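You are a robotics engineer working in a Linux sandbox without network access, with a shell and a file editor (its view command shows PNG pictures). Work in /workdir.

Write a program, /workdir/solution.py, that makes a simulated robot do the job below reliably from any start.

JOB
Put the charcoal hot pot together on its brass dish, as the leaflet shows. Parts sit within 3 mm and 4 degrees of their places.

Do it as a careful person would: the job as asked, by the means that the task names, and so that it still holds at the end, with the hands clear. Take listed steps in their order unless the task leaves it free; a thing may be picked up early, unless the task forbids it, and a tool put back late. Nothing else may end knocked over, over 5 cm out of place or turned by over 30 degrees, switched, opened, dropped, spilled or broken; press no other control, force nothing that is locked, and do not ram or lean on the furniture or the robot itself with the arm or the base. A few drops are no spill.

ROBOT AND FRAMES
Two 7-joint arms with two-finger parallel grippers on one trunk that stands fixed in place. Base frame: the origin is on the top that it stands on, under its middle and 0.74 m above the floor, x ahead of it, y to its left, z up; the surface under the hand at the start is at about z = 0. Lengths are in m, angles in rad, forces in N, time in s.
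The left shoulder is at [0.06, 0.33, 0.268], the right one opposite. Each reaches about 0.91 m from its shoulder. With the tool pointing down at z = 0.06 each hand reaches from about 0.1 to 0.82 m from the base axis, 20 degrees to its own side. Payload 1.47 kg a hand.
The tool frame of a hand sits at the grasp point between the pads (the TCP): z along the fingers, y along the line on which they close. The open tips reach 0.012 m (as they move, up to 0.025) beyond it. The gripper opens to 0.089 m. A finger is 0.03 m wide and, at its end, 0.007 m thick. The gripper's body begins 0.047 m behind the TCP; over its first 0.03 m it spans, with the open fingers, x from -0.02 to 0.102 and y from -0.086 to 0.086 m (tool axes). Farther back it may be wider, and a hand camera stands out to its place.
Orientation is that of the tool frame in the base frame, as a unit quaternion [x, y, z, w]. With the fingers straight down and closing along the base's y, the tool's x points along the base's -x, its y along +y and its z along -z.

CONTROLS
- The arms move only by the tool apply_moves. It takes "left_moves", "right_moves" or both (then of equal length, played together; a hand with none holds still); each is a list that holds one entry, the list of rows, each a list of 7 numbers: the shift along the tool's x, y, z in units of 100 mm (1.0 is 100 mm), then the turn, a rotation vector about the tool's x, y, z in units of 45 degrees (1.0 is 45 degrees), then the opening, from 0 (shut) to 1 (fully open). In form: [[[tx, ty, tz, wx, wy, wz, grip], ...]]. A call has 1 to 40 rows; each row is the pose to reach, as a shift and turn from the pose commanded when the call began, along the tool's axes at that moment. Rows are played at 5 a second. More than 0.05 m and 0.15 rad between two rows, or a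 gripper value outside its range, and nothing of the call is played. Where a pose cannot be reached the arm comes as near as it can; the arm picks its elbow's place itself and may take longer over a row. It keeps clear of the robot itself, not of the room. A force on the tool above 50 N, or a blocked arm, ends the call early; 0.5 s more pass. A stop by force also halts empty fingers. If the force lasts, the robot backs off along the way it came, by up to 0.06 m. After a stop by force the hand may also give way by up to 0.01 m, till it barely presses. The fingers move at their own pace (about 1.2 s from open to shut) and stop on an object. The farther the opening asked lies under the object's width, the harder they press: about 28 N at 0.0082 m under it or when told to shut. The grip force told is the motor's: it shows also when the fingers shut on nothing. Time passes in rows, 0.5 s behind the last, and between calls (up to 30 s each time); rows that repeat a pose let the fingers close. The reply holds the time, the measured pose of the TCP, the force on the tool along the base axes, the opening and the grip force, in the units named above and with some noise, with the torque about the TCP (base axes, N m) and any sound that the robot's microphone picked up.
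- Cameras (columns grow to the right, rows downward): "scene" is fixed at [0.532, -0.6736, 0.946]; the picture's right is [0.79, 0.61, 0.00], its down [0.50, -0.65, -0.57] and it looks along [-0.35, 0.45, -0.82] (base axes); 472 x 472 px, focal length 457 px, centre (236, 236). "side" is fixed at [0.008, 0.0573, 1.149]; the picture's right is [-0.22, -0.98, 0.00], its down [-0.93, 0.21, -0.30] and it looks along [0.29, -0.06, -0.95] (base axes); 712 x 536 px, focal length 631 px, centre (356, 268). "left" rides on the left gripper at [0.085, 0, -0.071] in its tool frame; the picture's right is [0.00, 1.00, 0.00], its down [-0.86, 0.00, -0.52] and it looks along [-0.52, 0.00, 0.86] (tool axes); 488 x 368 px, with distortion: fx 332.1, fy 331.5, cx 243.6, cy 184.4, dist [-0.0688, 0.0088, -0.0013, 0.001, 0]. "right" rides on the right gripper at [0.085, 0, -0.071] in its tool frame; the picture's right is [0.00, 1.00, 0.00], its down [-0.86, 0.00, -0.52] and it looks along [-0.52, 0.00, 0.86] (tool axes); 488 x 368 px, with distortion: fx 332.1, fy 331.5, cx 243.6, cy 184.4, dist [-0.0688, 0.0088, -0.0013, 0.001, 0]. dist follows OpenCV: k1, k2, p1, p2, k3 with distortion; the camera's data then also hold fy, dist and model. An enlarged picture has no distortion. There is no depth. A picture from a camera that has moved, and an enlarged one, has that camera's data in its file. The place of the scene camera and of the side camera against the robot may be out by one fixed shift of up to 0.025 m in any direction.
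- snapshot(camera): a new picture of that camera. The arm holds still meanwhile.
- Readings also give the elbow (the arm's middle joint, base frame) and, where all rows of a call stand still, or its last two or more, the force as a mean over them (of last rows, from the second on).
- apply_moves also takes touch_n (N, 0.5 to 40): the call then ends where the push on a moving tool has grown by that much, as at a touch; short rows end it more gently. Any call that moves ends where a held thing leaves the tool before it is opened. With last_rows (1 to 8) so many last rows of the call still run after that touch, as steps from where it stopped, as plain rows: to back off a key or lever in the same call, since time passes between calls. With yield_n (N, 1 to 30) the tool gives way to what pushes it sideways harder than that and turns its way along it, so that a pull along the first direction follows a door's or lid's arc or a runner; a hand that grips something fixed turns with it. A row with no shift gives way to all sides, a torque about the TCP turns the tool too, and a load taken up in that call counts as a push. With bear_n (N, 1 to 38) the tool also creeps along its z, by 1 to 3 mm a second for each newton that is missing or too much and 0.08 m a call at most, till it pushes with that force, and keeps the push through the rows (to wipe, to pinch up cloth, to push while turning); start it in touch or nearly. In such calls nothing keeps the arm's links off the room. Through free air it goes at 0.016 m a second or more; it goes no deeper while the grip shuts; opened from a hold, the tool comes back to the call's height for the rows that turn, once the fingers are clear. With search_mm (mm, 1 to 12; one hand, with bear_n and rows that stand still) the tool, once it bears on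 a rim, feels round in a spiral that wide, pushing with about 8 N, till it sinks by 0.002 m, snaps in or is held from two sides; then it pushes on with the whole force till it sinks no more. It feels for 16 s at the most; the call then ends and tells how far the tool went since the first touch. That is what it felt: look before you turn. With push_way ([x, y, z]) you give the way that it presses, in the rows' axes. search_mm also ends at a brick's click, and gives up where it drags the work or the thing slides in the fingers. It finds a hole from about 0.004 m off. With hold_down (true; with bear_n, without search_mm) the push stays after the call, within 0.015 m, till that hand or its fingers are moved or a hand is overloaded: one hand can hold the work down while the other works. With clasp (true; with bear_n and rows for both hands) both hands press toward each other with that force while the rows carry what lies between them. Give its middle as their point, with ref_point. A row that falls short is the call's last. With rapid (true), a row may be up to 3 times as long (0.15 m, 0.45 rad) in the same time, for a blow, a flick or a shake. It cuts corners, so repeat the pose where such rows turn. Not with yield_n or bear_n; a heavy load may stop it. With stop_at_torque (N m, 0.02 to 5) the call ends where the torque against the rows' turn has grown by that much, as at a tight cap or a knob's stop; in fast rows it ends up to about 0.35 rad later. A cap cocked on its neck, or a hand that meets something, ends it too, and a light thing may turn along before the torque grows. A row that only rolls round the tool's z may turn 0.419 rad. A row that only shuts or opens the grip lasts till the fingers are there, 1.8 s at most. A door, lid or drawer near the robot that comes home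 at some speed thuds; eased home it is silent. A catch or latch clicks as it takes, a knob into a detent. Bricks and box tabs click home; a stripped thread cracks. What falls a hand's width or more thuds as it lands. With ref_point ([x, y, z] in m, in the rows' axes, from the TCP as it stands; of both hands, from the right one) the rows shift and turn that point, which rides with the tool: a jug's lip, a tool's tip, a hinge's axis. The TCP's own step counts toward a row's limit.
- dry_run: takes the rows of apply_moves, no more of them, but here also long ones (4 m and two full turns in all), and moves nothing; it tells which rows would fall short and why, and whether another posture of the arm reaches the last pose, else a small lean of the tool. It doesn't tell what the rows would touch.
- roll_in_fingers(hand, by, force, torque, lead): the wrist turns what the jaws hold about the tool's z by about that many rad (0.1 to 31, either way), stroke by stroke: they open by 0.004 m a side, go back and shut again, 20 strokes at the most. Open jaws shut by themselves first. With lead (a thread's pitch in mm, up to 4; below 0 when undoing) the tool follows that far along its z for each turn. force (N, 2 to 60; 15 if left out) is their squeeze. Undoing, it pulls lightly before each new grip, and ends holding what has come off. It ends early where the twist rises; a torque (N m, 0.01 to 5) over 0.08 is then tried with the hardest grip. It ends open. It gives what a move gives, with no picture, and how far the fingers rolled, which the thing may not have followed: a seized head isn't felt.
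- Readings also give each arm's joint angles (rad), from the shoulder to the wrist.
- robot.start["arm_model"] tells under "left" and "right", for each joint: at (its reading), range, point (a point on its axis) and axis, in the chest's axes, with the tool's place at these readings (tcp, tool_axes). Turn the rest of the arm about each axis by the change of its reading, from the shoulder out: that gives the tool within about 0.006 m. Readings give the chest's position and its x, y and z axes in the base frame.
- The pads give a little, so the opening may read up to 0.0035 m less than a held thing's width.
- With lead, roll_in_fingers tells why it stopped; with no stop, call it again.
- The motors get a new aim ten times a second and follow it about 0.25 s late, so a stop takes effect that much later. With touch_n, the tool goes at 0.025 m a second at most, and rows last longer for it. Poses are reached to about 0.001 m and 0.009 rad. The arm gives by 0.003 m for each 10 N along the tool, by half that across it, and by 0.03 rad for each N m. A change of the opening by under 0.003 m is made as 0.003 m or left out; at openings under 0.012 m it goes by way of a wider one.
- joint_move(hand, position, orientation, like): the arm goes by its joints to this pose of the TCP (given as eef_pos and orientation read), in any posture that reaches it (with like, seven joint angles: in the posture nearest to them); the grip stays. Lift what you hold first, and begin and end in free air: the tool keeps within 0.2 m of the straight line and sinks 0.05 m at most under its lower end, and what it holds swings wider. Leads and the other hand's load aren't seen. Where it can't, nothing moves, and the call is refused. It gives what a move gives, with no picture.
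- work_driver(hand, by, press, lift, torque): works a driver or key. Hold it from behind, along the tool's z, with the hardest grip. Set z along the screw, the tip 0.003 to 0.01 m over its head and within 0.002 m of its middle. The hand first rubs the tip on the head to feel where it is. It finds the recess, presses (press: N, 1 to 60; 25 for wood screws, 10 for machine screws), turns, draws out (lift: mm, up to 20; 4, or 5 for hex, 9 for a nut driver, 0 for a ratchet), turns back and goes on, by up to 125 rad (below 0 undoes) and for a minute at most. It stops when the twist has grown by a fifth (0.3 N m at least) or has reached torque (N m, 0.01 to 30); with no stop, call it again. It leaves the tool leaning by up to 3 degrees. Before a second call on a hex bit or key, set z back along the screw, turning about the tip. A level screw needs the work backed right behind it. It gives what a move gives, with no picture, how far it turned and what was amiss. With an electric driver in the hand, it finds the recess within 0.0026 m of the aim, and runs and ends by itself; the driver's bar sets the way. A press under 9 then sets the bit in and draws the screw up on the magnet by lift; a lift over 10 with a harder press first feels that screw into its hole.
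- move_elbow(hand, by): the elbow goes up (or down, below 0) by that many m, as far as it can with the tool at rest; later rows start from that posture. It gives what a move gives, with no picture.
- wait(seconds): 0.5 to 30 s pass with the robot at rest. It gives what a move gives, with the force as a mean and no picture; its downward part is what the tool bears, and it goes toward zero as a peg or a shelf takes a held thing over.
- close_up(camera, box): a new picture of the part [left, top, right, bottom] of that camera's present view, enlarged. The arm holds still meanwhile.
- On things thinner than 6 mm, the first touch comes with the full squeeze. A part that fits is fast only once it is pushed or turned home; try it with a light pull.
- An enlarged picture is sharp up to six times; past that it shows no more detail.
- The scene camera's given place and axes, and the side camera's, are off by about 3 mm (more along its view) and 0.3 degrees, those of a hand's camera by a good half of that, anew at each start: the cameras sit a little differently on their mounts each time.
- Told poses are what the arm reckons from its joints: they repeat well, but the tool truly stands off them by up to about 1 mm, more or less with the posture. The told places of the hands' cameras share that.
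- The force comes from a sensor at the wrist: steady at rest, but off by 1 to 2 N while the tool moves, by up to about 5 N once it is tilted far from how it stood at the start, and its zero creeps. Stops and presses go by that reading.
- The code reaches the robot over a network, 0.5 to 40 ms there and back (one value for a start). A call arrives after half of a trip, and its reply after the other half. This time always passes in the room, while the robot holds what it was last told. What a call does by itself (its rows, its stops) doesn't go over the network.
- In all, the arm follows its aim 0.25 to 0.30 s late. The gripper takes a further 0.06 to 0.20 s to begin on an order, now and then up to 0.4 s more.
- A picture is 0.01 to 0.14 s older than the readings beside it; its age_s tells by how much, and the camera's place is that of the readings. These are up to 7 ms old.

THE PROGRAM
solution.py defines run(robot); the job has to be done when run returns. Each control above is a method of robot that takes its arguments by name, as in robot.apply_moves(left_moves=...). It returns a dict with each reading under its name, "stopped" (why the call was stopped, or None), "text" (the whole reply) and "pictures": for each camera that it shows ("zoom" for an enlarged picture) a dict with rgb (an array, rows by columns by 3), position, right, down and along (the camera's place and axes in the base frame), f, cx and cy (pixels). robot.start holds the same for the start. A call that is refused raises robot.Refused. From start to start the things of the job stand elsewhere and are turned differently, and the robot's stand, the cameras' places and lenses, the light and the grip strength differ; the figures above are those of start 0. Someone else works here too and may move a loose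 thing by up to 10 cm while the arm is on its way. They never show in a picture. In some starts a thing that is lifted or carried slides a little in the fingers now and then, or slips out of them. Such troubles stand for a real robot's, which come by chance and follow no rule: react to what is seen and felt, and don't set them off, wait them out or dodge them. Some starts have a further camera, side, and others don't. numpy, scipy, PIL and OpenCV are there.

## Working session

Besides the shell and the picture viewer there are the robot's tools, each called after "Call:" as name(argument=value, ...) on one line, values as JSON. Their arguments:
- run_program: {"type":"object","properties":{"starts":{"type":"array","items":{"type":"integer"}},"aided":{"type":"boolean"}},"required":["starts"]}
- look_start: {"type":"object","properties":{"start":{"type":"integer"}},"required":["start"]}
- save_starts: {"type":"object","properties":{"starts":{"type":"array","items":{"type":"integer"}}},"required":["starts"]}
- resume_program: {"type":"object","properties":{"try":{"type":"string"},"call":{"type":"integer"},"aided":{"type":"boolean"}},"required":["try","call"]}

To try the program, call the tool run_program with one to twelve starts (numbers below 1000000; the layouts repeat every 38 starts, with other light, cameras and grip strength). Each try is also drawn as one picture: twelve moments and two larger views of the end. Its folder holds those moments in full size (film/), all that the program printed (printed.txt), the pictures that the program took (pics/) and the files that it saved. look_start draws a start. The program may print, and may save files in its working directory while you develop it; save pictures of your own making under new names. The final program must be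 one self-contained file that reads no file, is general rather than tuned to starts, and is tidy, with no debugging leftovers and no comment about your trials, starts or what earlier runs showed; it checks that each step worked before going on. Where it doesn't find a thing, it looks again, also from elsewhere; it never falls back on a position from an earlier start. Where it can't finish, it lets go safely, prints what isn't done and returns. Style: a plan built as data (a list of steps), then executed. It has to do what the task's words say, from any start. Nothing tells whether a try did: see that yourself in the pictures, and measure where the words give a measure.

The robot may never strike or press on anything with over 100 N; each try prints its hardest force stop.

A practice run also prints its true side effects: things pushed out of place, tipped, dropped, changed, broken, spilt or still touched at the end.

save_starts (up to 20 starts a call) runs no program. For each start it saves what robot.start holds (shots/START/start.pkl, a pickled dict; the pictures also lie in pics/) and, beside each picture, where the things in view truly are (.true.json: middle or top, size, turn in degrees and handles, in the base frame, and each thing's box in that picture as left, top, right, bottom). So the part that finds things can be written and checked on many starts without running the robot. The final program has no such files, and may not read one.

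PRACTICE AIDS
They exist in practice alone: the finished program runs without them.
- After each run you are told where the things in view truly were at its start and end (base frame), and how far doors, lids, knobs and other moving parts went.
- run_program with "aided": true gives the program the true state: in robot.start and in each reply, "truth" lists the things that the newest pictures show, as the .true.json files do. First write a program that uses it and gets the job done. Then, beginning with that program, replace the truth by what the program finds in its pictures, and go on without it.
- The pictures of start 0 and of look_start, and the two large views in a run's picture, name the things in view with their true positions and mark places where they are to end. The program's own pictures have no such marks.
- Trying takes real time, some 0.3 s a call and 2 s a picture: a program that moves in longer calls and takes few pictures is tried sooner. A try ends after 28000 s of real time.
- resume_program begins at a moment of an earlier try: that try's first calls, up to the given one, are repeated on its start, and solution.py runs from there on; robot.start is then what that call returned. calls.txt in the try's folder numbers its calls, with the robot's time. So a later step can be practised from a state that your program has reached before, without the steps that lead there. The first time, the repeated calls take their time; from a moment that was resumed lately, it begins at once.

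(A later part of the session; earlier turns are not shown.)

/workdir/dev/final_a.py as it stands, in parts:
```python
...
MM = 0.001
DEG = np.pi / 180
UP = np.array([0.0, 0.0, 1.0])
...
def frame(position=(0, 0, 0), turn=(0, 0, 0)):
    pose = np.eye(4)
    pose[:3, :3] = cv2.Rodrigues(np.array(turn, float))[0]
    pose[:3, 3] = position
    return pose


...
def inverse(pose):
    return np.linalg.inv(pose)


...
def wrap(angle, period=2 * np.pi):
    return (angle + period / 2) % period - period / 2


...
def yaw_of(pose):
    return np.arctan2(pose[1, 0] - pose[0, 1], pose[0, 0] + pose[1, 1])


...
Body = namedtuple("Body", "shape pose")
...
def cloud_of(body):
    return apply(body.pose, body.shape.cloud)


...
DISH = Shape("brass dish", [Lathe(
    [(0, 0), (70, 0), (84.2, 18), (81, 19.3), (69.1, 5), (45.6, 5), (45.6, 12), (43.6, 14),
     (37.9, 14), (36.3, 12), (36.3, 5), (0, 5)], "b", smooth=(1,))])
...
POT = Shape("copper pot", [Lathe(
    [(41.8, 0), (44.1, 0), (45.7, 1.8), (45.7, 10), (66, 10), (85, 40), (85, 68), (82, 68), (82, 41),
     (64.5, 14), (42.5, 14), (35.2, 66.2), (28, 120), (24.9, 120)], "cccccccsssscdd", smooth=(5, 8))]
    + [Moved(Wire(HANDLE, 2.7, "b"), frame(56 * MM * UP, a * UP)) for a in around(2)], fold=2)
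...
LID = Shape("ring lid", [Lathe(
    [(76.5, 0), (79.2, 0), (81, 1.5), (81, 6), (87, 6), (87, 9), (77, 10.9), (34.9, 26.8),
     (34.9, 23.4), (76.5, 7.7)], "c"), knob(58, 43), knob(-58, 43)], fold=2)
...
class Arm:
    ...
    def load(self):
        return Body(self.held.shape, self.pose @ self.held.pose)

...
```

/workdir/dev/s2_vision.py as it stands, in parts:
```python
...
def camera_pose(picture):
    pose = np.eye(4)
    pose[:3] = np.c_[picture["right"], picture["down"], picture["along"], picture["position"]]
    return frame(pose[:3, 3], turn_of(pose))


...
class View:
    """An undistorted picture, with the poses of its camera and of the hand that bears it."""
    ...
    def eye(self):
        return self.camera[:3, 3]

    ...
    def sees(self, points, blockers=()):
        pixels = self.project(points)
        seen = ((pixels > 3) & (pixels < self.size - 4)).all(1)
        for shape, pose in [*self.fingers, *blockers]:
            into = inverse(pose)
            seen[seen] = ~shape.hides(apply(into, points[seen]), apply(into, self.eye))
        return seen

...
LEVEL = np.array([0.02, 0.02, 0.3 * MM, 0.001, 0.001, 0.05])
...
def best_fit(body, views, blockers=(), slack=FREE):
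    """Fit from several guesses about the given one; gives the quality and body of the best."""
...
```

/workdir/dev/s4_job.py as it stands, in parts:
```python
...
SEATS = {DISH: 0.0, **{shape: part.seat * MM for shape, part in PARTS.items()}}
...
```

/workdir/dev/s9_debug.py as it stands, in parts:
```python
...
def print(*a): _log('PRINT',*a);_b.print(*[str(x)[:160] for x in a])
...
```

View /tmp/hid2.png

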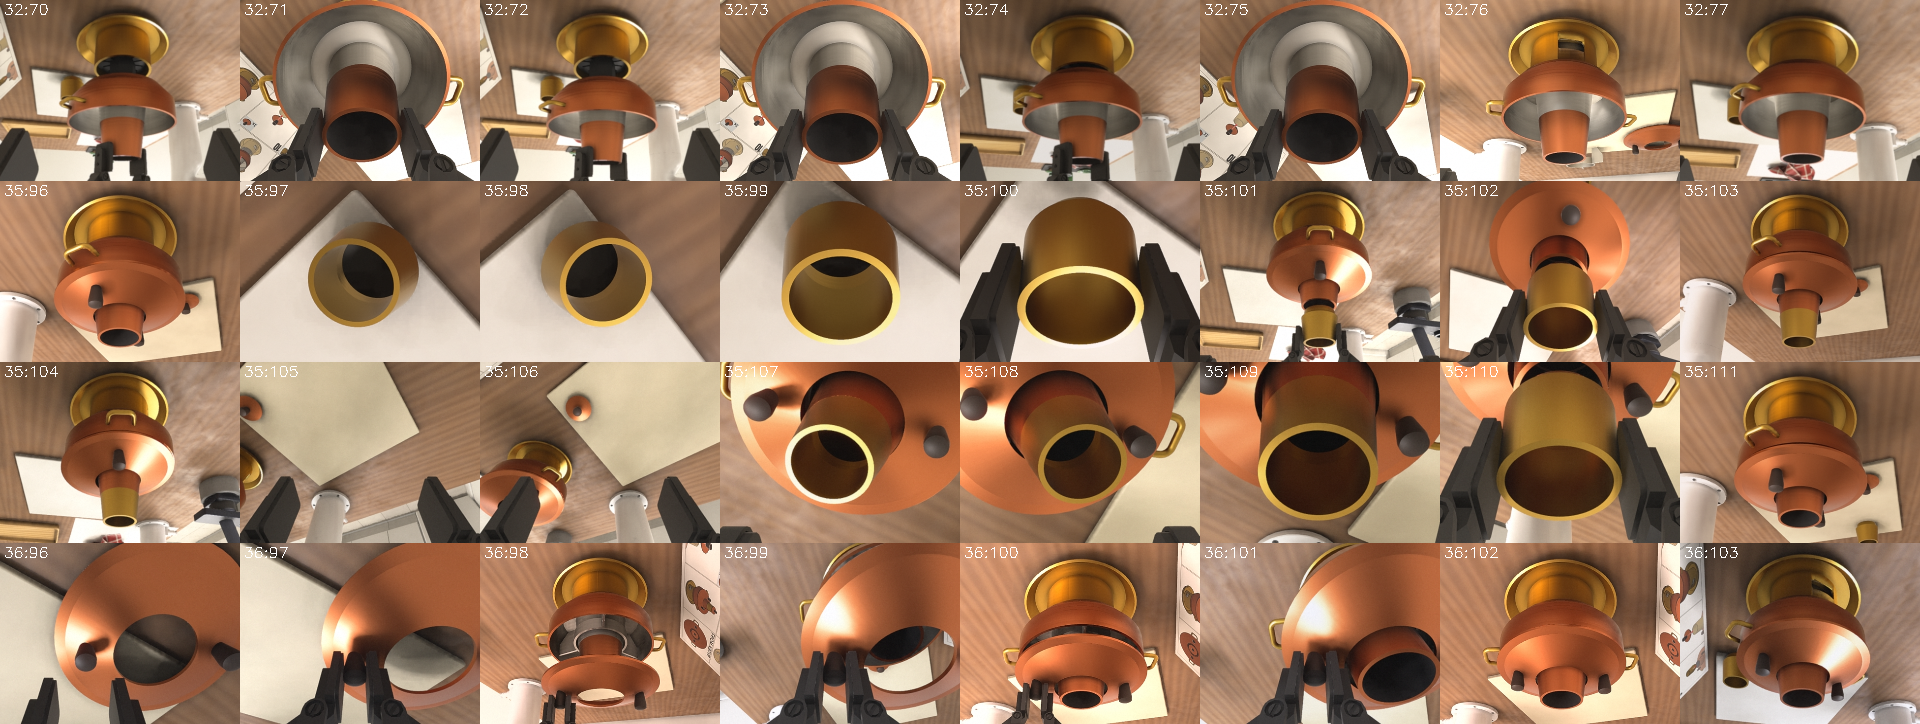

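Call:
run_program(starts=[191,193,194,196,199,200,202,203,207,210,212,213], aided=false)

```text
start 191: the program ran to its end; ended at 872 s after 458 calls; force stops 0; side effects: none; picture: runs/033_start191/film.png
truly, at the start (base frame, m): brass dish middle [0.362, 0.119, 0.01], turned -64.0 degrees; ash pan middle [0.212, 0.341, 0.023], turned -39.0 degrees; brass fire stand middle [0.199, 0.538, 0.041], turned 82.0 degrees; iron grate middle [0.191, -0.135, 0.025], turned -162.0 degrees; charcoal briquette middle [0.357, 0.317, 0.03], turned -145.0 degrees; copper hot pot middle [0.476, 0.53, 0.07], turned -57.0 degrees; broth divider middle [0.236, -0.305, 0.033], turned 15.0 degrees; copper ring lid middle [0.47, -0.295, 0.031], turned -162.0 degrees; chimney pipe middle [0.488, 0.302, 0.036], turned 129.0 degrees; damper cap middle [0.315, -0.049, 0.027], turned 2.0 degrees; white board middle [0.358, 0.457, 0.005], turned -89.0 degrees; hot pot leaflet middle [0.648, 0.114, 0.133], turned -90.0 degrees; bamboo tray middle [0.528, 0.8, 0.011], turned -90.0 degrees; cream board middle [0.339, -0.206, 0.005], turned -82.0 degrees
truly, at the end (base frame, m): brass dish middle [0.362, 0.119, 0.01], turned -64.0 degrees; ash pan middle [0.363, 0.119, 0.018], turned -69.0 degrees; brass fire stand middle [0.363, 0.119, 0.036], turned 50.0 degrees; iron grate middle [0.363, 0.119, 0.06], turned -160.0 degrees; charcoal briquette middle [0.363, 0.118, 0.071], turned -131.0 degrees; copper hot pot middle [0.363, 0.119, 0.117], turned -129.0 degrees; broth divider middle [0.348, 0.131, 0.094], turned 51.0 degrees; copper ring lid middle [0.363, 0.119, 0.141], turned 51.0 degrees; chimney pipe middle [0.363, 0.118, 0.191], turned 90.0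 degrees; damper cap middle [0.363, 0.118, 0.227], turned 24.0 degrees; white board middle [0.358, 0.457, 0.005], turned -89.0 degrees; cream board middle [0.339, -0.206, 0.005], turned -82.0 degrees; bamboo tray middle [0.528, 0.8, 0.011], turned -90.0 degrees
fit the charcoal briquette: the left hand was stopped in row 4 (left hand): the held thing left the tool; the commanded pose is now the measured one
fit the ring lid: the right hand was stopped in row 13 (right hand): the held thing left the tool; the commanded pose is now the measured one
The hot pot is put together.

start 193: the program ran to its end; ended at 828 s after 431 calls; force stops 0; side effects: none; picture: runs/033_start193/film.png
truly, at the start (base frame, m): brass dish middle [0.428, -0.203, 0.01], turned 98.0 degrees; ash pan middle [0.213, 0.086, 0.023], turned -178.0 degrees; brass fire stand middle [0.171, 0.222, 0.037], turned -100.0 degrees; iron grate middle [0.194, -0.36, 0.023], turned 165.0 degrees; charcoal briquette middle [0.336, 0.006, 0.03], turned 88.0 degrees; copper hot pot middle [0.394, 0.238, 0.07], turned 113.0 degrees; broth divider middle [0.171, -0.569, 0.026], turned 115.0 degrees; copper ring lid middle [0.471, -0.542, 0.032], turned -165.0 degrees; chimney pipe middle [0.483, 0.017, 0.036], turned 163.0 degrees; damper cap middle [0.442, -0.348, 0.027], turned 70.0 degrees; white board middle [0.361, 0.156, 0.005], turned -90.0 degrees; cream board middle [0.363, -0.494, 0.005], turned -91.0 degrees; hot pot leaflet middle [0.638, -0.196, 0.133], turned -90.0 degrees
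truly, at the end (base frame, m): brass dish middle [0.428, -0.203, 0.01], turned 98.0 degrees; ash pan middle [0.428, -0.203, 0.018], turned -178.0 degrees; brass fire stand middle [0.429, -0.203, 0.036], turned 171.0 degrees; charcoal briquette middle [0.428, -0.203, 0.071], turned 111.0 degrees; copper hot pot middle [0.428, -0.204, 0.117], turned -10.0 degrees; broth divider middle [0.425, -0.222, 0.094], turned 170.0 degrees; copper ring lid middle [0.427, -0.206, 0.141], turned -11.0 degrees; chimney pipe middle [0.428, -0.204, 0.191], turned 153.0 degrees; damper cap middle [0.428, -0.204, 0.227], turned 148.0 degrees; white board middle [0.361, 0.156, 0.005], turned -90.0 degrees; cream board middle [0.363, -0.494, 0.005], turned -91.0 degrees; bamboo tray middle [0.528, 0.5, 0.011], turned -90.0 degrees
fit the ring lid: the right hand was stopped in row 4 (right hand): the held thing left the tool; the commanded pose is now the measured one
The hot pot is put together.

start 194: the program ran to its end; ended at 734 s after 395 calls; force stops 0; side effects: none; picture: runs/033_start194/film.png
truly, at the start (base frame, m): brass dish middle [0.393, -0.195, 0.01], turned -14.0 degrees; ash pan middle [0.22, -0.016, 0.023], turned -45.0 degrees; brass fire stand middle [0.137, 0.133, 0.038], turned -113.0 degrees; iron grate middle [0.191, -0.418, 0.025], turned 87.0 degrees; charcoal briquette middle [0.341, -0.006, 0.03], turned 17.0 degrees; copper hot pot middle [0.429, 0.235, 0.07], turned 79.0 degrees; broth divider middle [0.253, -0.597, 0.033], turned -107.0 degrees; copper ring lid middle [0.478, -0.553, 0.032], turned -30.0 degrees; chimney pipe middle [0.461, 0.049, 0.036], turned -69.0 degrees; damper cap middle [0.319, -0.37,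 0.027], turned -168.0 degrees; cream board middle [0.346, -0.492, 0.005], turned -92.0 degrees; hot pot leaflet middle [0.637, -0.181, 0.133], turned -87.0 degrees; white board middle [0.324, 0.149, 0.005], turned -81.0 degrees
truly, at the end (base frame, m): brass dish middle [0.393, -0.195, 0.01], turned -14.0 degrees; brass fire stand middle [0.393, -0.195, 0.036], turned -83.0 degrees; iron grate middle [0.393, -0.196, 0.06], turned 158.0 degrees; copper hot pot middle [0.393, -0.195, 0.117], turned 97.0 degrees; broth divider middle [0.412, -0.193, 0.094], turned -83.0 degrees; copper ring lid middle [0.394, -0.195, 0.141], turned -83.0 degrees; chimney pipe middle [0.394, -0.195, 0.191], turned -93.0 degrees; damper cap middle [0.393, -0.195, 0.227], turned -134.0 degrees; white board middle [0.324, 0.149, 0.005], turned -81.0 degrees; cream board middle [0.346, -0.492, 0.005], turned -92.0 degrees; bamboo tray middle [0.528, 0.5, 0.011], turned -90.0 degrees
The hot pot is put together.

start 196: the program ran to its end; ended at 805 s after 424 calls; force stops 0; side effects: none; picture: runs/033_start196/film.png
truly, at the start (base frame, m): brass dish middle [0.403, -0.161, 0.01], turned -88.0 degrees; ash pan middle [0.206, 0.029, 0.023], turned -124.0 degrees; brass fire stand middle [0.187, 0.17, 0.039], turned 24.0 degrees; iron grate middle [0.274, -0.35, 0.025], turned -101.0 degrees; charcoal briquette middle [0.341, 0.039, 0.03], turned -126.0 degrees; copper hot pot middle [0.495, 0.233, 0.07], turned -30.0 degrees; broth divider middle [0.166, -0.586, 0.026], turned 114.0 degrees; copper ring lid middle [0.487, -0.589, 0.03], turned -63.0 degrees; chimney pipe middle [0.435, -0.054, 0.032], turned -5.0 degrees; damper cap middle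 [0.423, -0.304, 0.023], turned 100.0 degrees; hot pot leaflet middle [0.646, -0.14, 0.133], turned -92.0 degrees; white board middle [0.363, 0.14, 0.005], turned -90.0 degrees; cream board middle [0.356, -0.474, 0.005], turned -92.0 degrees
truly, at the end (base frame, m): brass dish middle [0.403, -0.161, 0.01], turned -88.0 degrees; ash pan middle [0.403, -0.161, 0.018], turned -124.0 degrees; brass fire stand middle [0.403, -0.16, 0.036], turned 84.0 degrees; iron grate middle [0.403, -0.161, 0.06], turned -65.0 degrees; charcoal briquette middle [0.403, -0.161, 0.071], turned -156.0 degrees; copper hot pot middle [0.403, -0.16, 0.117], turned -96.0 degrees; broth divider middle [0.411, -0.177, 0.094], turned -155.0 degrees; copper ring lid middle [0.403, -0.162, 0.141], turned -95.0 degrees; chimney pipe middle [0.403, -0.161, 0.191], turned 118.0 degrees; damper cap middle [0.403, -0.161, 0.227], turned -174.0 degrees; cream board middle [0.356, -0.474, 0.005], turned -92.0 degrees; white board middle [0.363, 0.14, 0.005], turned -90.0 degrees; bamboo tray middle [0.528, 0.5, 0.011], turned -90.0 degrees
The hot pot is put together.

start 199: the program ran to its end; ended at 747 s after 387 calls; force stops 0; side effects: none; picture: runs/033_start199/film.png
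truly, at the start (base frame, m): brass dish middle [0.362, -0.166, 0.01], turned -177.0 degrees; ash pan middle [0.142, -0.019, 0.013], turned 57.0 degrees; brass fire stand middle [0.207, 0.211, 0.041], turned 12.0 degrees; iron grate middle [0.192, -0.395, 0.024], turned -47.0 degrees; charcoal briquette middle [0.361, 0.009, 0.03], turned 0.0 degrees; copper hot pot middle [0.398, 0.244, 0.07], turned 96.0 degrees; broth divider middle [0.206, -0.586, 0.029], turned -82.0 degrees; copper ring lid middle [0.492, -0.644, 0.029], turned -176.0 degrees; chimney pipe middle [0.433, 0.007, 0.036], turned -92.0 degrees; damper cap middle [0.366, -0.369, 0.027], turned 85.0 degrees; hot pot leaflet middle [0.649, -0.156, 0.133], turned -90.0 degrees; cream board middle [0.362, -0.518, 0.005], turned -88.0 degrees; white board middle [0.352, 0.124, 0.005], turned -92.0 degrees
truly, at the end (base frame, m): brass dish middle [0.362, -0.166, 0.01], turned -177.0 degrees; ash pan middle [0.362, -0.166, 0.018], turned 27.0 degrees; brass fire stand middle [0.362, -0.167, 0.036], turned -48.0 degrees; iron grate middle [0.362, -0.167, 0.06], turned -19.0 degrees; charcoal briquette middle [0.362, -0.167, 0.071], turned -50.0 degrees; copper hot pot middle [0.362, -0.167, 0.117], turned -49.0 degrees; broth divider middle [0.376, -0.155, 0.094], turned -49.0 degrees; copper ring lid middle [0.363, -0.167, 0.141], turned -49.0 degrees; chimney pipe middle [0.362, -0.167, 0.191], turned -112.0 degrees; damper cap middle [0.362, -0.166, 0.227], turned 127.0 degrees; cream board middle [0.362, -0.518, 0.005], turned -88.0 degrees; white board middle [0.352, 0.124, 0.005], turned -92.0 degrees; bamboo tray middle [0.528, 0.5, 0.011], turned -90.0 degrees
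The hot pot is put together.

start 200: the program ran to its end; ended at 805 s after 420 calls; force stops 0; side effects: none; picture: runs/033_start200/film.png
truly, at the start (base frame, m): brass dish middle [0.312, -0.206, 0.01], turned -114.0 degrees; ash pan middle [0.152, -0.015, 0.013], turned -147.0 degrees; brass fire stand middle [0.224, 0.156, 0.041], turned 92.0 degrees; iron grate middle [0.219, -0.423, 0.025], turned -83.0 degrees; charcoal briquette middle [0.303, 0.028, 0.03], turned 139.0 degrees; copper hot pot middle [0.448, 0.236, 0.07], turned 91.0 degrees; broth divider middle [0.161, -0.585, 0.029], turned -130.0 degrees; copper ring lid middle [0.472, -0.595, 0.031], turned 133.0 degrees; chimney pipe middle [0.467, -0.01, 0.036], turned -34.0 degrees; damper cap middle [0.418, -0.378, 0.027], turned 3.0 degrees; cream board middle [0.335, -0.51, 0.005], turned -83.0 degrees; hot pot leaflet middle [0.646, -0.165, 0.133], turned -90.0 degrees; white board middle [0.36, 0.142, 0.005], turned -91.0 degrees
truly, at the end (base frame, m): brass dish middle [0.312, -0.206, 0.01], turned -114.0 degrees; ash pan middle [0.312, -0.206, 0.018], turned 153.0 degrees; brass fire stand middle [0.312, -0.205, 0.036], turned 63.0 degrees; iron grate middle [0.312, -0.206, 0.06], turned -27.0 degrees; charcoal briquette middle [0.312, -0.206, 0.071], turned 123.0 degrees; copper hot pot middle [0.311, -0.206, 0.117], turned 63.0 degrees; broth divider middle [0.328, -0.195, 0.094], turned -57.0 degrees; copper ring lid middle [0.311, -0.206, 0.141], turned 63.0 degrees; chimney pipe middle [0.312, -0.205, 0.191], turned -61.0 degrees; damper cap middle [0.312, -0.205, 0.227], turned 38.0 degrees; white board middle [0.36, 0.142, 0.005], turned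 -91.0 degrees; cream board middle [0.335, -0.51, 0.005], turned -83.0 degrees; bamboo tray middle [0.528, 0.5, 0.011], turned -90.0 degrees
fit the ash pan: the ash pan has moved
The hot pot is put together.

start 202: the program ran to its end; ended at 1032 s after 531 calls; force stops 0; side effects: none; picture: runs/033_start202/film.png
truly, at the start (base frame, m): brass dish middle [0.321, -0.151, 0.01], turned 69.0 degrees; ash pan middle [0.154, 0.017, 0.013], turned 103.0 degrees; brass fire stand middle [0.199, 0.207, 0.041], turned -173.0 degrees; iron grate middle [0.194, -0.349, 0.024], turned -34.0 degrees; charcoal briquette middle [0.366, 0.059, 0.03], turned -69.0 degrees; copper hot pot middle [0.43, 0.244, 0.07], turned -17.0 degrees; broth divider middle [0.232, -0.605, 0.031], turned 78.0 degrees; copper ring lid middle [0.502, -0.572, 0.031], turned 52.0 degrees; chimney pipe middle [0.438, 0.05, 0.036], turned -87.0 degrees; damper cap middle [0.354, -0.336, 0.027], turned 147.0 degrees; hot pot leaflet middle [0.646, -0.176, 0.133], turned -89.0 degrees; white board middle [0.348, 0.161, 0.005], turned -87.0 degrees; cream board middle [0.363, -0.48, 0.005], turned -90.0 degrees
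truly, at the end (base frame, m): brass dish middle [0.321, -0.151, 0.01], turned 69.0 degrees; ash pan middle [0.321, -0.15, 0.018], turned 103.0 degrees; brass fire stand middle [0.321, -0.151, 0.036], turned -142.0 degrees; charcoal briquette middle [0.321, -0.15, 0.071], turned -143.0 degrees; copper hot pot middle [0.321, -0.151, 0.117], turned -143.0 degrees; broth divider middle [0.303, -0.153, 0.094], turned 97.0 degrees; copper ring lid middle [0.321, -0.151, 0.141], turned 38.0 degrees; chimney pipe middle [0.32, -0.151, 0.191], turned -109.0 degrees; damper cap middle [0.32, -0.151, 0.227], turned -172.0 degrees; cream board middle [0.363, -0.48, 0.005], turned -90.0 degrees; white board middle [0.348, 0.161, 0.005], turned -87.0 degrees; bamboo tray middle [0.528, 0.5, 0.011], turned -90.0 degrees
fit the iron grate: the right hand was stopped in row 4 (right hand): the held thing left the tool; the commanded pose is now the measured one
fit the charcoal briquette: the left hand was stopped in row 4 (left hand): the held thing left the tool; the commanded pose is now the measured one
fit the broth divider: the right hand was stopped in row 4 (right hand): the held thing left the tool; the commanded pose is now the measured one
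fit the ring lid: the right hand was stopped in row 5 (right hand): the held thing left the tool; the commanded pose is now the measured one
The hot pot is put together.

start 203: the program ran to its end; ended at 942 s after 497 calls; force stops 0; side effects: none; picture: runs/033_start203/film.png
truly, at the start (base frame, m): brass dish middle [0.4, 0.234, 0.01], turned -1.0 degrees; ash pan middle [0.182, 0.385, 0.019], turned 176.0 degrees; brass fire stand middle [0.272, 0.609, 0.041], turned -176.0 degrees; iron grate middle [0.137, 0.072, 0.015], turned 135.0 degrees; charcoal briquette middle [0.304, 0.391, 0.03], turned -155.0 degrees; copper hot pot middle [0.501, 0.6, 0.07], turned 173.0 degrees; broth divider middle [0.192, -0.14, 0.031], turned -143.0 degrees; copper ring lid middle [0.42, -0.236, 0.032], turned 67.0 degrees; chimney pipe middle [0.485, 0.412, 0.036], turned 147.0 degrees; damper cap middle [0.393, 0.056, 0.027], turned -26.0 degrees; cream board middle [0.347, -0.081, 0.005], turned -89.0 degrees; white board middle [0.363, 0.54, 0.005], turned -90.0 degrees; hot pot leaflet middle [0.638, 0.23, 0.133], turned -90.0 degrees
truly, at the end (base frame, m): brass dish middle [0.4, 0.234, 0.01], turned -1.0 degrees; ash pan middle [0.399, 0.233, 0.018], turned 116.0 degrees; brass fire stand middle [0.4, 0.234, 0.036], turned 63.0 degrees; iron grate middle [0.4, 0.234, 0.06], turned -177.0 degrees; charcoal briquette middle [0.4, 0.234, 0.071], turned 122.0 degrees; copper hot pot middle [0.399, 0.235, 0.117], turned -117.0 degrees; broth divider middle [0.416, 0.244, 0.094], turned -57.0 degrees; copper ring lid middle [0.4, 0.233, 0.141], turned -117.0 degrees; chimney pipe middle [0.4, 0.234, 0.191], turned 119.0 degrees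; damper cap middle [0.4, 0.234, 0.227], turned -111.0 degrees; white board middle [0.363, 0.54, 0.005], turned -90.0 degrees; cream board middle [0.347, -0.081, 0.005], turned -89.0 degrees; bamboo tray middle [0.528, 0.9, 0.011], turned -90.0 degrees
fit the fire stand: the fire stand has moved
fit the charcoal briquette: the left hand was stopped in row 4 (left hand): the held thing left the tool; the commanded pose is now the measured one
fit the copper pot: the left hand was stopped in row 1 (left hand): the held thing left the tool; the commanded pose is now the measured one
The hot pot is put together.

start 207: the program ran to its end; ended at 764 s after 408 calls; force stops 0; side effects: none; picture: runs/033_start207/film.png
truly, at the start (base frame, m): brass dish middle [0.343, -0.062, 0.01], turned -79.0 degrees; ash pan middle [0.125, 0.15, 0.019], turned -64.0 degrees; brass fire stand middle [0.22, 0.36, 0.041], turned 81.0 degrees; iron grate middle [0.281, -0.242, 0.025], turned 168.0 degrees; charcoal briquette middle [0.322, 0.107, 0.03], turned 94.0 degrees; copper hot pot middle [0.496, 0.277, 0.07], turned -172.0 degrees; broth divider middle [0.203, -0.455, 0.029], turned -57.0 degrees; copper ring lid middle [0.507, -0.443, 0.032], turned -134.0 degrees; chimney pipe middle [0.397, 0.129, 0.036], turned -101.0 degrees; hot pot leaflet middle [0.64, -0.059, 0.133], turned -90.0 degrees; cream board middle [0.363, -0.38, 0.005], turned -90.0 degrees; white board middle [0.335, 0.257, 0.005], turned -101.0 degrees
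truly, at the end (base frame, m): brass dish middle [0.343, -0.062, 0.01], turned -79.0 degrees; ash pan middle [0.343, -0.062, 0.018], turned -34.0 degrees; brass fire stand middle [0.342, -0.062, 0.036], turned -70.0 degrees; charcoal briquette middle [0.342, -0.063, 0.071], turned 50.0 degrees; copper hot pot middle [0.343, -0.062, 0.117], turned -70.0 degrees; broth divider middle [0.329, -0.05, 0.094], turned 50.0 degrees; copper ring lid middle [0.343, -0.062, 0.141], turned -70.0 degrees; chimney pipe middle [0.342, -0.061, 0.191], turned -141.0 degrees; damper cap middle [0.343, -0.061, 0.227], turned -8.0 degrees; cream board middle [0.363, -0.38, 0.005], turned -90.0 degrees; white board middle [0.335, 0.257, 0.005], turned -101.0 degrees; bamboo tray middle [0.528, 0.6, 0.011], turned -90.0 degrees
The hot pot is put together.

start 210: the program ran to its end; ended at 781 s after 405 calls; force stops 0; side effects: none; picture: runs/033_start210/film.png
truly, at the start (base frame, m): brass dish middle [0.296, -0.218, 0.01], turned -89.0 degrees; ash pan middle [0.138, -0.059, 0.02], turned 126.0 degrees; brass fire stand middle [0.208, 0.151, 0.041], turned -173.0 degrees; iron grate middle [0.105, -0.484, 0.02], turned -137.0 degrees; charcoal briquette middle [0.283, -0.062, 0.03], turned -170.0 degrees; copper hot pot middle [0.441, 0.146, 0.07], turned 167.0 degrees; broth divider middle [0.143, -0.671, 0.029], turned -128.0 degrees; copper ring lid middle [0.479, -0.592, 0.031], turned -164.0 degrees; chimney pipe middle [0.375, -0.039, 0.036], turned 52.0 degrees; damper cap middle [0.374, -0.382, 0.023], turned 54.0 degrees; hot pot leaflet middle [0.598, -0.242, 0.133], turned -89.0 degrees; white board middle [0.313, 0.09, 0.005],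 turned -90.0 degrees; cream board middle [0.31, -0.556, 0.005], turned -88.0 degrees
truly, at the end (base frame, m): brass dish middle [0.296, -0.218, 0.01], turned -89.0 degrees; ash pan middle [0.296, -0.217, 0.018], turned 65.0 degrees; brass fire stand middle [0.296, -0.218, 0.036], turned -173.0 degrees; iron grate middle [0.296, -0.218, 0.06], turned -53.0 degrees; charcoal briquette middle [0.297, -0.218, 0.071], turned -173.0 degrees; copper hot pot middle [0.296, -0.218, 0.117], turned -173.0 degrees; broth divider middle [0.311, -0.207, 0.094], turned -53.0 degrees; copper ring lid middle [0.296, -0.22, 0.141], turned 8.0 degrees; chimney pipe middle [0.296, -0.218, 0.191], turned 33.0 degrees; damper cap middle [0.296, -0.219, 0.227], turned 124.0 degrees; cream board middle [0.31, -0.556, 0.005], turned -88.0 degrees; white board middle [0.313, 0.09, 0.005], turned -90.0 degrees; bamboo tray middle [0.478, 0.45, 0.011], turned -90.0 degrees
The hot pot is put together.

start 212: the program ran to its end; ended at 735 s after 392 calls; force stops 0; side effects: none; picture: runs/033_start212/film.png
truly, at the start (base frame, m): brass dish middle [0.355, -0.08, 0.01], turned -99.0 degrees; ash pan middle [0.136, 0.124, 0.013], turned 29.0 degrees; brass fire stand middle [0.236, 0.355, 0.041], turned 77.0 degrees; iron grate middle [0.189, -0.282, 0.025], turned -4.0 degrees; charcoal briquette middle [0.319, 0.122, 0.03], turned -95.0 degrees; copper hot pot middle [0.484, 0.328, 0.07], turned -52.0 degrees; broth divider middle [0.212, -0.485, 0.029], turned -70.0 degrees; copper ring lid middle [0.438, -0.444, 0.032], turned 81.0 degrees; chimney pipe middle [0.418, 0.092, 0.036], turned 140.0 degrees; damper cap middle [0.418, -0.274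, 0.027], turned -168.0 degrees; white board middle [0.344, 0.241, 0.005], turned -95.0 degrees; hot pot leaflet middle [0.63, -0.111, 0.133], turned -90.0 degrees; cream board middle [0.338, -0.404, 0.005], turned -82.0 degrees
truly, at the end (base frame, m): brass dish middle [0.355, -0.08, 0.01], turned -99.0 degrees; ash pan middle [0.355, -0.08, 0.018], turned 29.0 degrees; brass fire stand middle [0.354, -0.08, 0.036], turned 79.0 degrees; iron grate middle [0.355, -0.08, 0.06], turned 19.0 degrees; charcoal briquette middle [0.354, -0.08, 0.071], turned -101.0 degrees; copper hot pot middle [0.354, -0.079, 0.117], turned -101.0 degrees; broth divider middle [0.367, -0.066, 0.094], turned -41.0 degrees; copper ring lid middle [0.355, -0.08, 0.141], turned 79.0 degrees; chimney pipe middle [0.354, -0.08, 0.191], turned 158.0 degrees; damper cap middle [0.354, -0.08, 0.227], turned -149.0 degrees; white board middle [0.344, 0.241, 0.005], turned -95.0 degrees; cream board middle [0.338, -0.404, 0.005], turned -82.0 degrees; bamboo tray middle [0.528, 0.6, 0.011], turned -90.0 degrees
The hot pot is put together.

start 213: the program ran to its end; ended at 917 s after 490 calls; force stops 0; side effects: none; picture: runs/033_start213/film.png
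truly, at the start (base frame, m): brass dish middle [0.333, -0.186, 0.01], turned -101.0 degrees; ash pan middle [0.158, -0.011, 0.013], turned -25.0 degrees; brass fire stand middle [0.245, 0.244, 0.041], turned -80.0 degrees; iron grate middle [0.143, -0.442, 0.021], turned -72.0 degrees; charcoal briquette middle [0.327, -0.033, 0.026], turned 17.0 degrees; copper hot pot middle [0.462, 0.229, 0.07], turned 114.0 degrees; broth divider middle [0.215, -0.629, 0.029], turned 26.0 degrees; copper ring lid middle [0.479, -0.552, 0.032], turned -94.0 degrees; chimney pipe middle [0.481, 0.006, 0.036], turned -40.0 degrees; damper cap middle [0.32, -0.375, 0.027], turned 60.0 degrees; cream board middle [0.333, -0.474, 0.005], turned -88.0 degrees; white board middle [0.363, 0.14, 0.005], turned -90.0 degrees; hot pot leaflet middle [0.65, -0.202, 0.133], turned -91.0 degrees
truly, at the end (base frame, m): brass dish middle [0.333, -0.186, 0.01], turned -101.0 degrees; ash pan middle [0.333, -0.186, 0.018], turned -26.0 degrees; brass fire stand middle [0.333, -0.186, 0.036], turned -139.0 degrees; iron grate middle [0.333, -0.186, 0.06], turned 41.0 degrees; charcoal briquette middle [0.334, -0.186, 0.071], turned 100.0 degrees; copper hot pot middle [0.334, -0.185, 0.117], turned 40.0 degrees; broth divider middle [0.316, -0.189, 0.094], turned 101.0 degrees; copper ring lid middle [0.334, -0.186, 0.141], turned 40.0 degrees; chimney pipe middle [0.334, -0.185, 0.191], turned -59.0 degrees; damper cap middle [0.335, -0.186, 0.227], turned 102.0 degrees; white board middle [0.363, 0.14, 0.005], turned -90.0 degrees; cream board middle [0.333, -0.474, 0.005], turned -88.0 degrees; bamboo tray middle [0.528, 0.5, 0.011], turned -90.0 degrees
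fit the chimney pipe: the ring lid does not sit in its place
The hot pot is put together.
```

```bash
cd /workdir/dev && sed -n '/    def relate/,/handling things/p' s4_job.py; cat > e4.py <<'EOF'
from lib import *
def pv(run,k):
    f=sorted(glob.glob(f'/workdir/runs/{run}/pics/*zoom.png'))[k];d=json.load(open(f[:-3]+'json'));d['rgb']=cv2.imread(f)[...,::-1].copy()
    c=camera_pose(d);m=np.eye(4);m[:3]=np.c_[[0,1,0],[-.856,0,-.517],[-.517,0,.856],[.085,0,-.071]]
    return View(d,c,c@inverse(m),.089),f[-12:-9]
if __name__=='__main__':
  run=sys.argv[1];x,y,a=map(float,sys.argv[2:5]);n=len(glob.glob(f'/workdir/runs/{run}/pics/*zoom.png'))
  B={p:Body(p,frame((x*MM,y*MM,SEATS[p]),a*DEG*UP)) for p in list(SEATS)[:8]};o=lambda p:[b for q,b in B.items() if q is not p]
  for k in range(88,n):
    v,name=pv(run,k)
    if not v.sees(cloud_of(B[LID])[::10]).mean()>.8: continue
    q,b=best_fit(B[LID],[v],o(LID),LEVEL)
    if q<.4: continue
    qd,d=best_fit(B[DISH],[v],o(DISH),LEVEL);qp,p=best_fit(B[POT],[v],o(POT),LEVEL)
    print(run,k,name,'L' if v.eye[1]>y*MM else 'R',f'q {q:.2f} {qp:.2f} {qd:.2f} lid-dish',((b.pose-d.pose)[:2,3]*1000).round(1),'lid-pot',((b.pose-p.pose)[:2,3]*1000).round(1),'abs',((b.pose-B[LID].pose)[:2,3]*1000).round(1),round(wrap(yaw_of(b.pose)/DEG-a,360),1),flush=True)
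EOF
(python e4.py 033_start193 428 -203 171 > /tmp/e4_a.txt & python e4.py 033_start210 296 -218 -173 > /tmp/e4_b.txt & python e4.py 033_start213 333 -186 -139 > /tmp/e4_c.txt & python e4.py 032_start35 328 -190 -76 > /tmp/e4_d.txt & wait); cat /tmp/e4_?.txt
```

```text
    def relate(self, body, views):
        """Where a part is, measured in each view against its base so that camera errors cancel.

        Gives None if the part does not show there, or if it is held and its base does not show.
        """
        base, others = PARTS[body.shape].base, self.bodies(but=body.shape)
        firmness, pull, sites = np.zeros((6, 6)), np.zeros(6), []
        for view in views:
            score, seen = best_fit(body, [view], others)
            if score < CONVINCING:
                firmness += inverse(LAST_KNOWN)
                continue
            step, spread = step_between(body, seen), doubt(seen, view, others, FREE)
            site = self.sight(view, seen)
            if site is None:
                spread += UNSEEN
            else:
                sites.append(site)
                blockers = [seen, *self.bodies(but=base)]
                below = Body(base, frame(self.offsets[base] + SEATS[base] * UP) @ site)
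                below = fit(below, [view], blockers, 1.5 * MM, SNUG)
                step -= step_between(self.seated(base), below)
                spread += doubt(below, view, blockers, SNUG)
            firmness += inverse(spread)
            pull += inverse(spread) @ step
        if not pull.any() or not sites and any(arm.held for arm in self.arms):
            return None
        on_site = inverse(self.site) @ nudged(body, np.linalg.solve(firmness, pull)).pose
        self.site = mean_pose(sites or [self.site])
        return Body(body.shape, self.site @ on_site)

    # ------------------------------------------------------------ handling things
033_start193 104 410 L q 0.68 0.62 0.77 lid-dish [-0.7 -3. ] lid-pot [-1.  -2.7] abs [-4.1 -4. ] -1.7
033_start193 105 411 R q 0.77 0.70 0.80 lid-dish [-0.8 -3.6] lid-pot [-0.8 -1.9] abs [ 1.9 -3.8] -1.4
033_start193 106 412 L q 0.69 0.62 0.79 lid-dish [-0.7 -3. ] lid-pot [-1.  -2.7] abs [-4.1 -3.9] -1.7
033_start193 111 431 R q 0.75 0.61 0.81 lid-dish [-0.8 -3.5] lid-pot [-0.8 -2.1] abs [ 1.8 -3.5] -1.5
033_start193 112 432 R q 0.59 0.49 0.00 lid-dish [ 0.6 -0.5] lid-pot [-0.5 -1.8] abs [ 0.6 -0.5] -1.9
033_start193 113 442 L q 0.65 0.45 0.77 lid-dish [-0.6 -2.9] lid-pot [-1.  -2.7] abs [-3.8 -3.5] -1.7
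033_start193 114 443 R q 0.78 0.48 0.82 lid-dish [-0.8 -3.5] lid-pot [-1.  -1.9] abs [ 1.9 -3.7] -1.5
033_start193 115 446 L q 0.68 0.44 0.79 lid-dish [-0.7 -3. ] lid-pot [-1.1 -3. ] abs [-3.8 -3.9] -1.7
033_start193 120 465 L q 0.64 0.43 0.80 lid-dish [-0.7 -2.9] lid-pot [-1.1 -3.3] abs [-3.7 -3.7] -1.8
033_start193 122 475 L q 0.67 0.45 0.80 lid-dish [-0.7 -3. ] lid-pot [-1.2 -3.5] abs [-3.8 -3.8] -1.7
033_start193 123 476 R q 0.79 0.44 0.79 lid-dish [-0.8 -3.5] lid-pot [-1.1 -1.1] abs [ 2.2 -3.5] -1.5
033_start210 98 381 L q 0.60 0.58 0.69 lid-dish [-0.1 -2.3] lid-pot [ 0.3 -2.3] abs [-1.6 -1. ] 1.2
033_start210 99 382 R q 0.75 0.62 0.79 lid-dish [ 0.1 -3.1] lid-pot [ 0.4 -2.8] abs [ 0.1 -5.9] 1.0
033_start210 100 383 L q 0.65 0.58 0.69 lid-dish [-0.3 -2.9] lid-pot [ 0.1 -2.7] abs [-1.7 -1.6] 1.0
033_start210 105 402 R q 0.73 0.55 0.80 lid-dish [ 0.  -2.9] lid-pot [ 0.2 -2. ] abs [ 0.1 -5.7] 0.9
033_start210 106 403 R q 0.60 0.48 0.00 lid-dish [-0.  -1.9] lid-pot [ 0.1 -2. ] abs [-0.  -1.9] 0.8
033_start210 107 413 L q 0.62 0.41 0.73 lid-dish [-0.1 -2.3] lid-pot [ 0.1 -2.6] abs [-1.5 -1.3] 1.2
033_start210 108 414 R q 0.75 0.45 0.81 lid-dish [ 0. -3.] lid-pot [ 0.2 -1.7] abs [ 0.1 -5.9] 1.0
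033_start210 109 418 L q 0.61 0.38 0.70 lid-dish [-0.1 -2.3] lid-pot [ 0.1 -2.5] abs [-1.2 -1.2] 1.2
033_start210 114 436 L q 0.61 0.40 0.73 lid-dish [-0.1 -2.2] lid-pot [ 0.2 -2.7] abs [-1.2 -1. ] 1.2
033_start210 116 447 L q 0.62 0.41 0.71 lid-dish [-0.1 -2.2] lid-pot [ 0.1 -2.4] abs [-1.2 -1.1] 1.2
033_start210 117 448 R q 0.73 0.40 0.79 lid-dish [-0.  -2.9] lid-pot [-0.2 -0.6] abs [-0.1 -5.8] 1.0
033_start213 94 366 L q 0.67 0.57 0.68 lid-dish [-0.1 -0. ] lid-pot [ 0.4 -1.6] abs [-3.3 -1.7] -0.8
033_start213 95 367 R q 0.67 0.62 0.71 lid-dish [ 0.1 -0.2] lid-pot [ 0.4 -1.5] abs [ 1.7 -1.8] -0.8
033_start213 96 368 L q 0.66 0.56 0.68 lid-dish [-0.1 -0. ] lid-pot [ 0.4 -1.6] abs [-3.3 -1.6] -0.8
033_start213 101 387 R q 0.65 0.57 0.71 lid-dish [ 0.2 -0.4] lid-pot [ 0.3 -0.9] abs [ 1.9 -2.1] -0.8
033_start213 102 388 R q 0.42 0.33 0.00 lid-dish [2.4 3.3] lid-pot [-0.2  0.3] abs [2.4 3.3] 0.2
033_start213 103 398 L q 0.63 0.40 0.71 lid-dish [3.  2.6] lid-pot [2.  0.6] abs [-0.3  1. ] -0.1
033_start213 104 399 R q 0.68 0.36 0.71 lid-dish [3.  1.5] lid-pot [1.9 1.2] abs [ 4.6 -0.2] -0.3
033_start213 111 437 L q 0.63 0.62 0.68 lid-dish [3.  2.4] lid-pot [2.2 1.5] abs [-0.4  0.8] -0.3
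033_start213 112 440 R q 0.63 0.54 0.61 lid-dish [3.6 1.5] lid-pot [2.1 1. ] abs [5.8 4.4] -0.5
033_start213 113 443 L q 0.60 0.50 0.54 lid-dish [3.6 1.8] lid-pot [1.7 0.9] abs [5.2 4.1] -0.6
033_start213 114 449 L q 0.60 0.53 0.11 lid-dish [-2.5  0.5] lid-pot [1.8 0.8] abs [0.6 5.8] -0.5
033_start213 122 474 L q 0.62 0.61 0.69 lid-dish [1.2 0. ] lid-pot [ 0.3 -1.1] abs [-2.1 -1.6] -0.6
033_start213 123 475 R q 0.68 0.61 0.69 lid-dish [ 1.3 -0.8] lid-pot [ 0.2 -1.8] abs [ 2.5 -2.4] -0.6
033_start213 124 476 L q 0.61 0.60 0.68 lid-dish [1.2 0. ] lid-pot [ 0.3 -1.1] abs [-2.1 -1.6] -0.6
033_start213 129 493 L q 0.61 0.48 0.72 lid-dish [1.2 0.3] lid-pot [ 0.2 -1.4] abs [-2.  -1.2] -0.4
033_start213 130 494 L q 0.55 0.37 0.00 lid-dish [3.7 1.4] lid-pot [-0.6 -1.5] abs [3.7 1.4] -1.3
033_start213 131 504 L q 0.60 0.39 0.72 lid-dish [1.2 0.2] lid-pot [ 0.2 -2. ] abs [-2.  -1.4] -0.4
033_start213 132 505 R q 0.68 0.42 0.72 lid-dish [ 1.3 -0.8] lid-pot [ 0.  -1.2] abs [ 2.6 -2.3] -0.7
033_start213 133 508 L q 0.66 0.37 0.71 lid-dish [ 1.  -0.4] lid-pot [-0.3 -2.6] abs [-2.2 -2.2] -0.5
033_start213 138 527 L q 0.60 0.38 0.75 lid-dish [1.2 0.3] lid-pot [-0.  -1.8] abs [-2.  -1.5] -0.3
033_start213 139 528 L q 0.57 0.27 0.00 lid-dish [3.7 1.8] lid-pot [-1.  -1.6] abs [3.7 1.8] -1.2
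033_start213 140 537 L q 0.65 0.37 0.73 lid-dish [ 1.1 -0.3] lid-pot [-0.1 -2.5] abs [-2.2 -2. ] -0.6
033_start213 141 538 R q 0.67 0.38 0.71 lid-dish [ 1.3 -0.9] lid-pot [-0.2 -0.5] abs [ 2.7 -2.3] -0.6
032_start35 94 364 L q 0.62 0.57 0.75 lid-dish [-0.2  0.4] lid-pot [-0.2 -0.4] abs [ 0.1 -0.9] -0.4
032_start35 95 365 R q 0.65 0.53 0.73 lid-dish [ 0.1 -0.1] lid-pot [-0.  -0.4] abs [ 2.  -3.6] -0.8
032_start35 96 366 L q 0.62 0.58 0.75 lid-dish [-0.2  0.3] lid-pot [-0.2 -0.3] abs [ 0.1 -0.9] -0.4
032_start35 101 385 R q 0.63 0.46 0.74 lid-dish [0.1 0. ] lid-pot [0.  0.1] abs [ 2.  -3.6] -0.8
032_start35 102 386 R q 0.58 0.37 0.00 lid-dish [-0.4 -0.5] lid-pot [ 0.1 -1.2] abs [-0.4 -0.5] -0.5
032_start35 133 530 L q 0.63 0.57 0.76 lid-dish [0.1 0.1] lid-pot [ 0.1 -0.3] abs [ 0.7 -1. ] -0.4
032_start35 134 531 R q 0.68 0.56 0.74 lid-dish [ 0.4 -0.4] lid-pot [ 0.3 -0.4] abs [ 2.  -3.5] -0.8
032_start35 135 532 L q 0.63 0.58 0.77 lid-dish [0.1 0.1] lid-pot [ 0.2 -0.2] abs [ 0.7 -1.1] -0.4
032_start35 140 549 L q 0.63 0.43 0.78 lid-dish [ 0.  -0.3] lid-pot [0.6 1.5] abs [ 0.5 -1.3] -0.3
032_start35 141 550 L q 0.61 0.45 0.00 lid-dish [3.2 1.6] lid-pot [0.4 0.1] abs [3.2 1.6] -0.8
032_start35 142 560 L q 0.62 0.32 0.77 lid-dish [ 0.  -0.2] lid-pot [-0.1  0.1] abs [ 0.5 -1.3] -0.4
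032_start35 143 561 R q 0.67 0.37 0.73 lid-dish [ 0.5 -0.3] lid-pot [ 0.3 -0.2] abs [ 2.  -3.6] -0.8
032_start35 144 564 L q 0.65 0.30 0.75 lid-dish [0.3 0.6] lid-pot [0.3 0.8] abs [ 0.6 -0.8] -0.4
032_start35 149 582 L q 0.61 0.31 0.77 lid-dish [-0.  -0.2] lid-pot [ 0.1 -0. ] abs [ 0.4 -1.6] -0.3
032_start35 150 583 L q 0.61 0.38 0.00 lid-dish [3.  1.4] lid-pot [0.3 0.2] abs [3.  1.4] -0.7
032_start35 151 585 L q 0.61 0.30 0.76 lid-dish [-0.  -0.1] lid-pot [ 0.2 -0.1] abs [ 0.5 -1.6] -0.3
032_start35 152 586 L q 0.60 0.34 0.00 lid-dish [3.1 1.7] lid-pot [0.5 0.2] abs [3.1 1.7] -0.7
032_start35 153 596 L q 0.61 0.30 0.75 lid-dish [ 0.  -0.1] lid-pot [0.2 0.2] abs [ 0.5 -1.4] -0.3
032_start35 154 597 R q 0.68 0.35 0.74 lid-dish [ 0.5 -0.5] lid-pot [-0.5  2. ] abs [ 2.1 -3.6] -0.9
```

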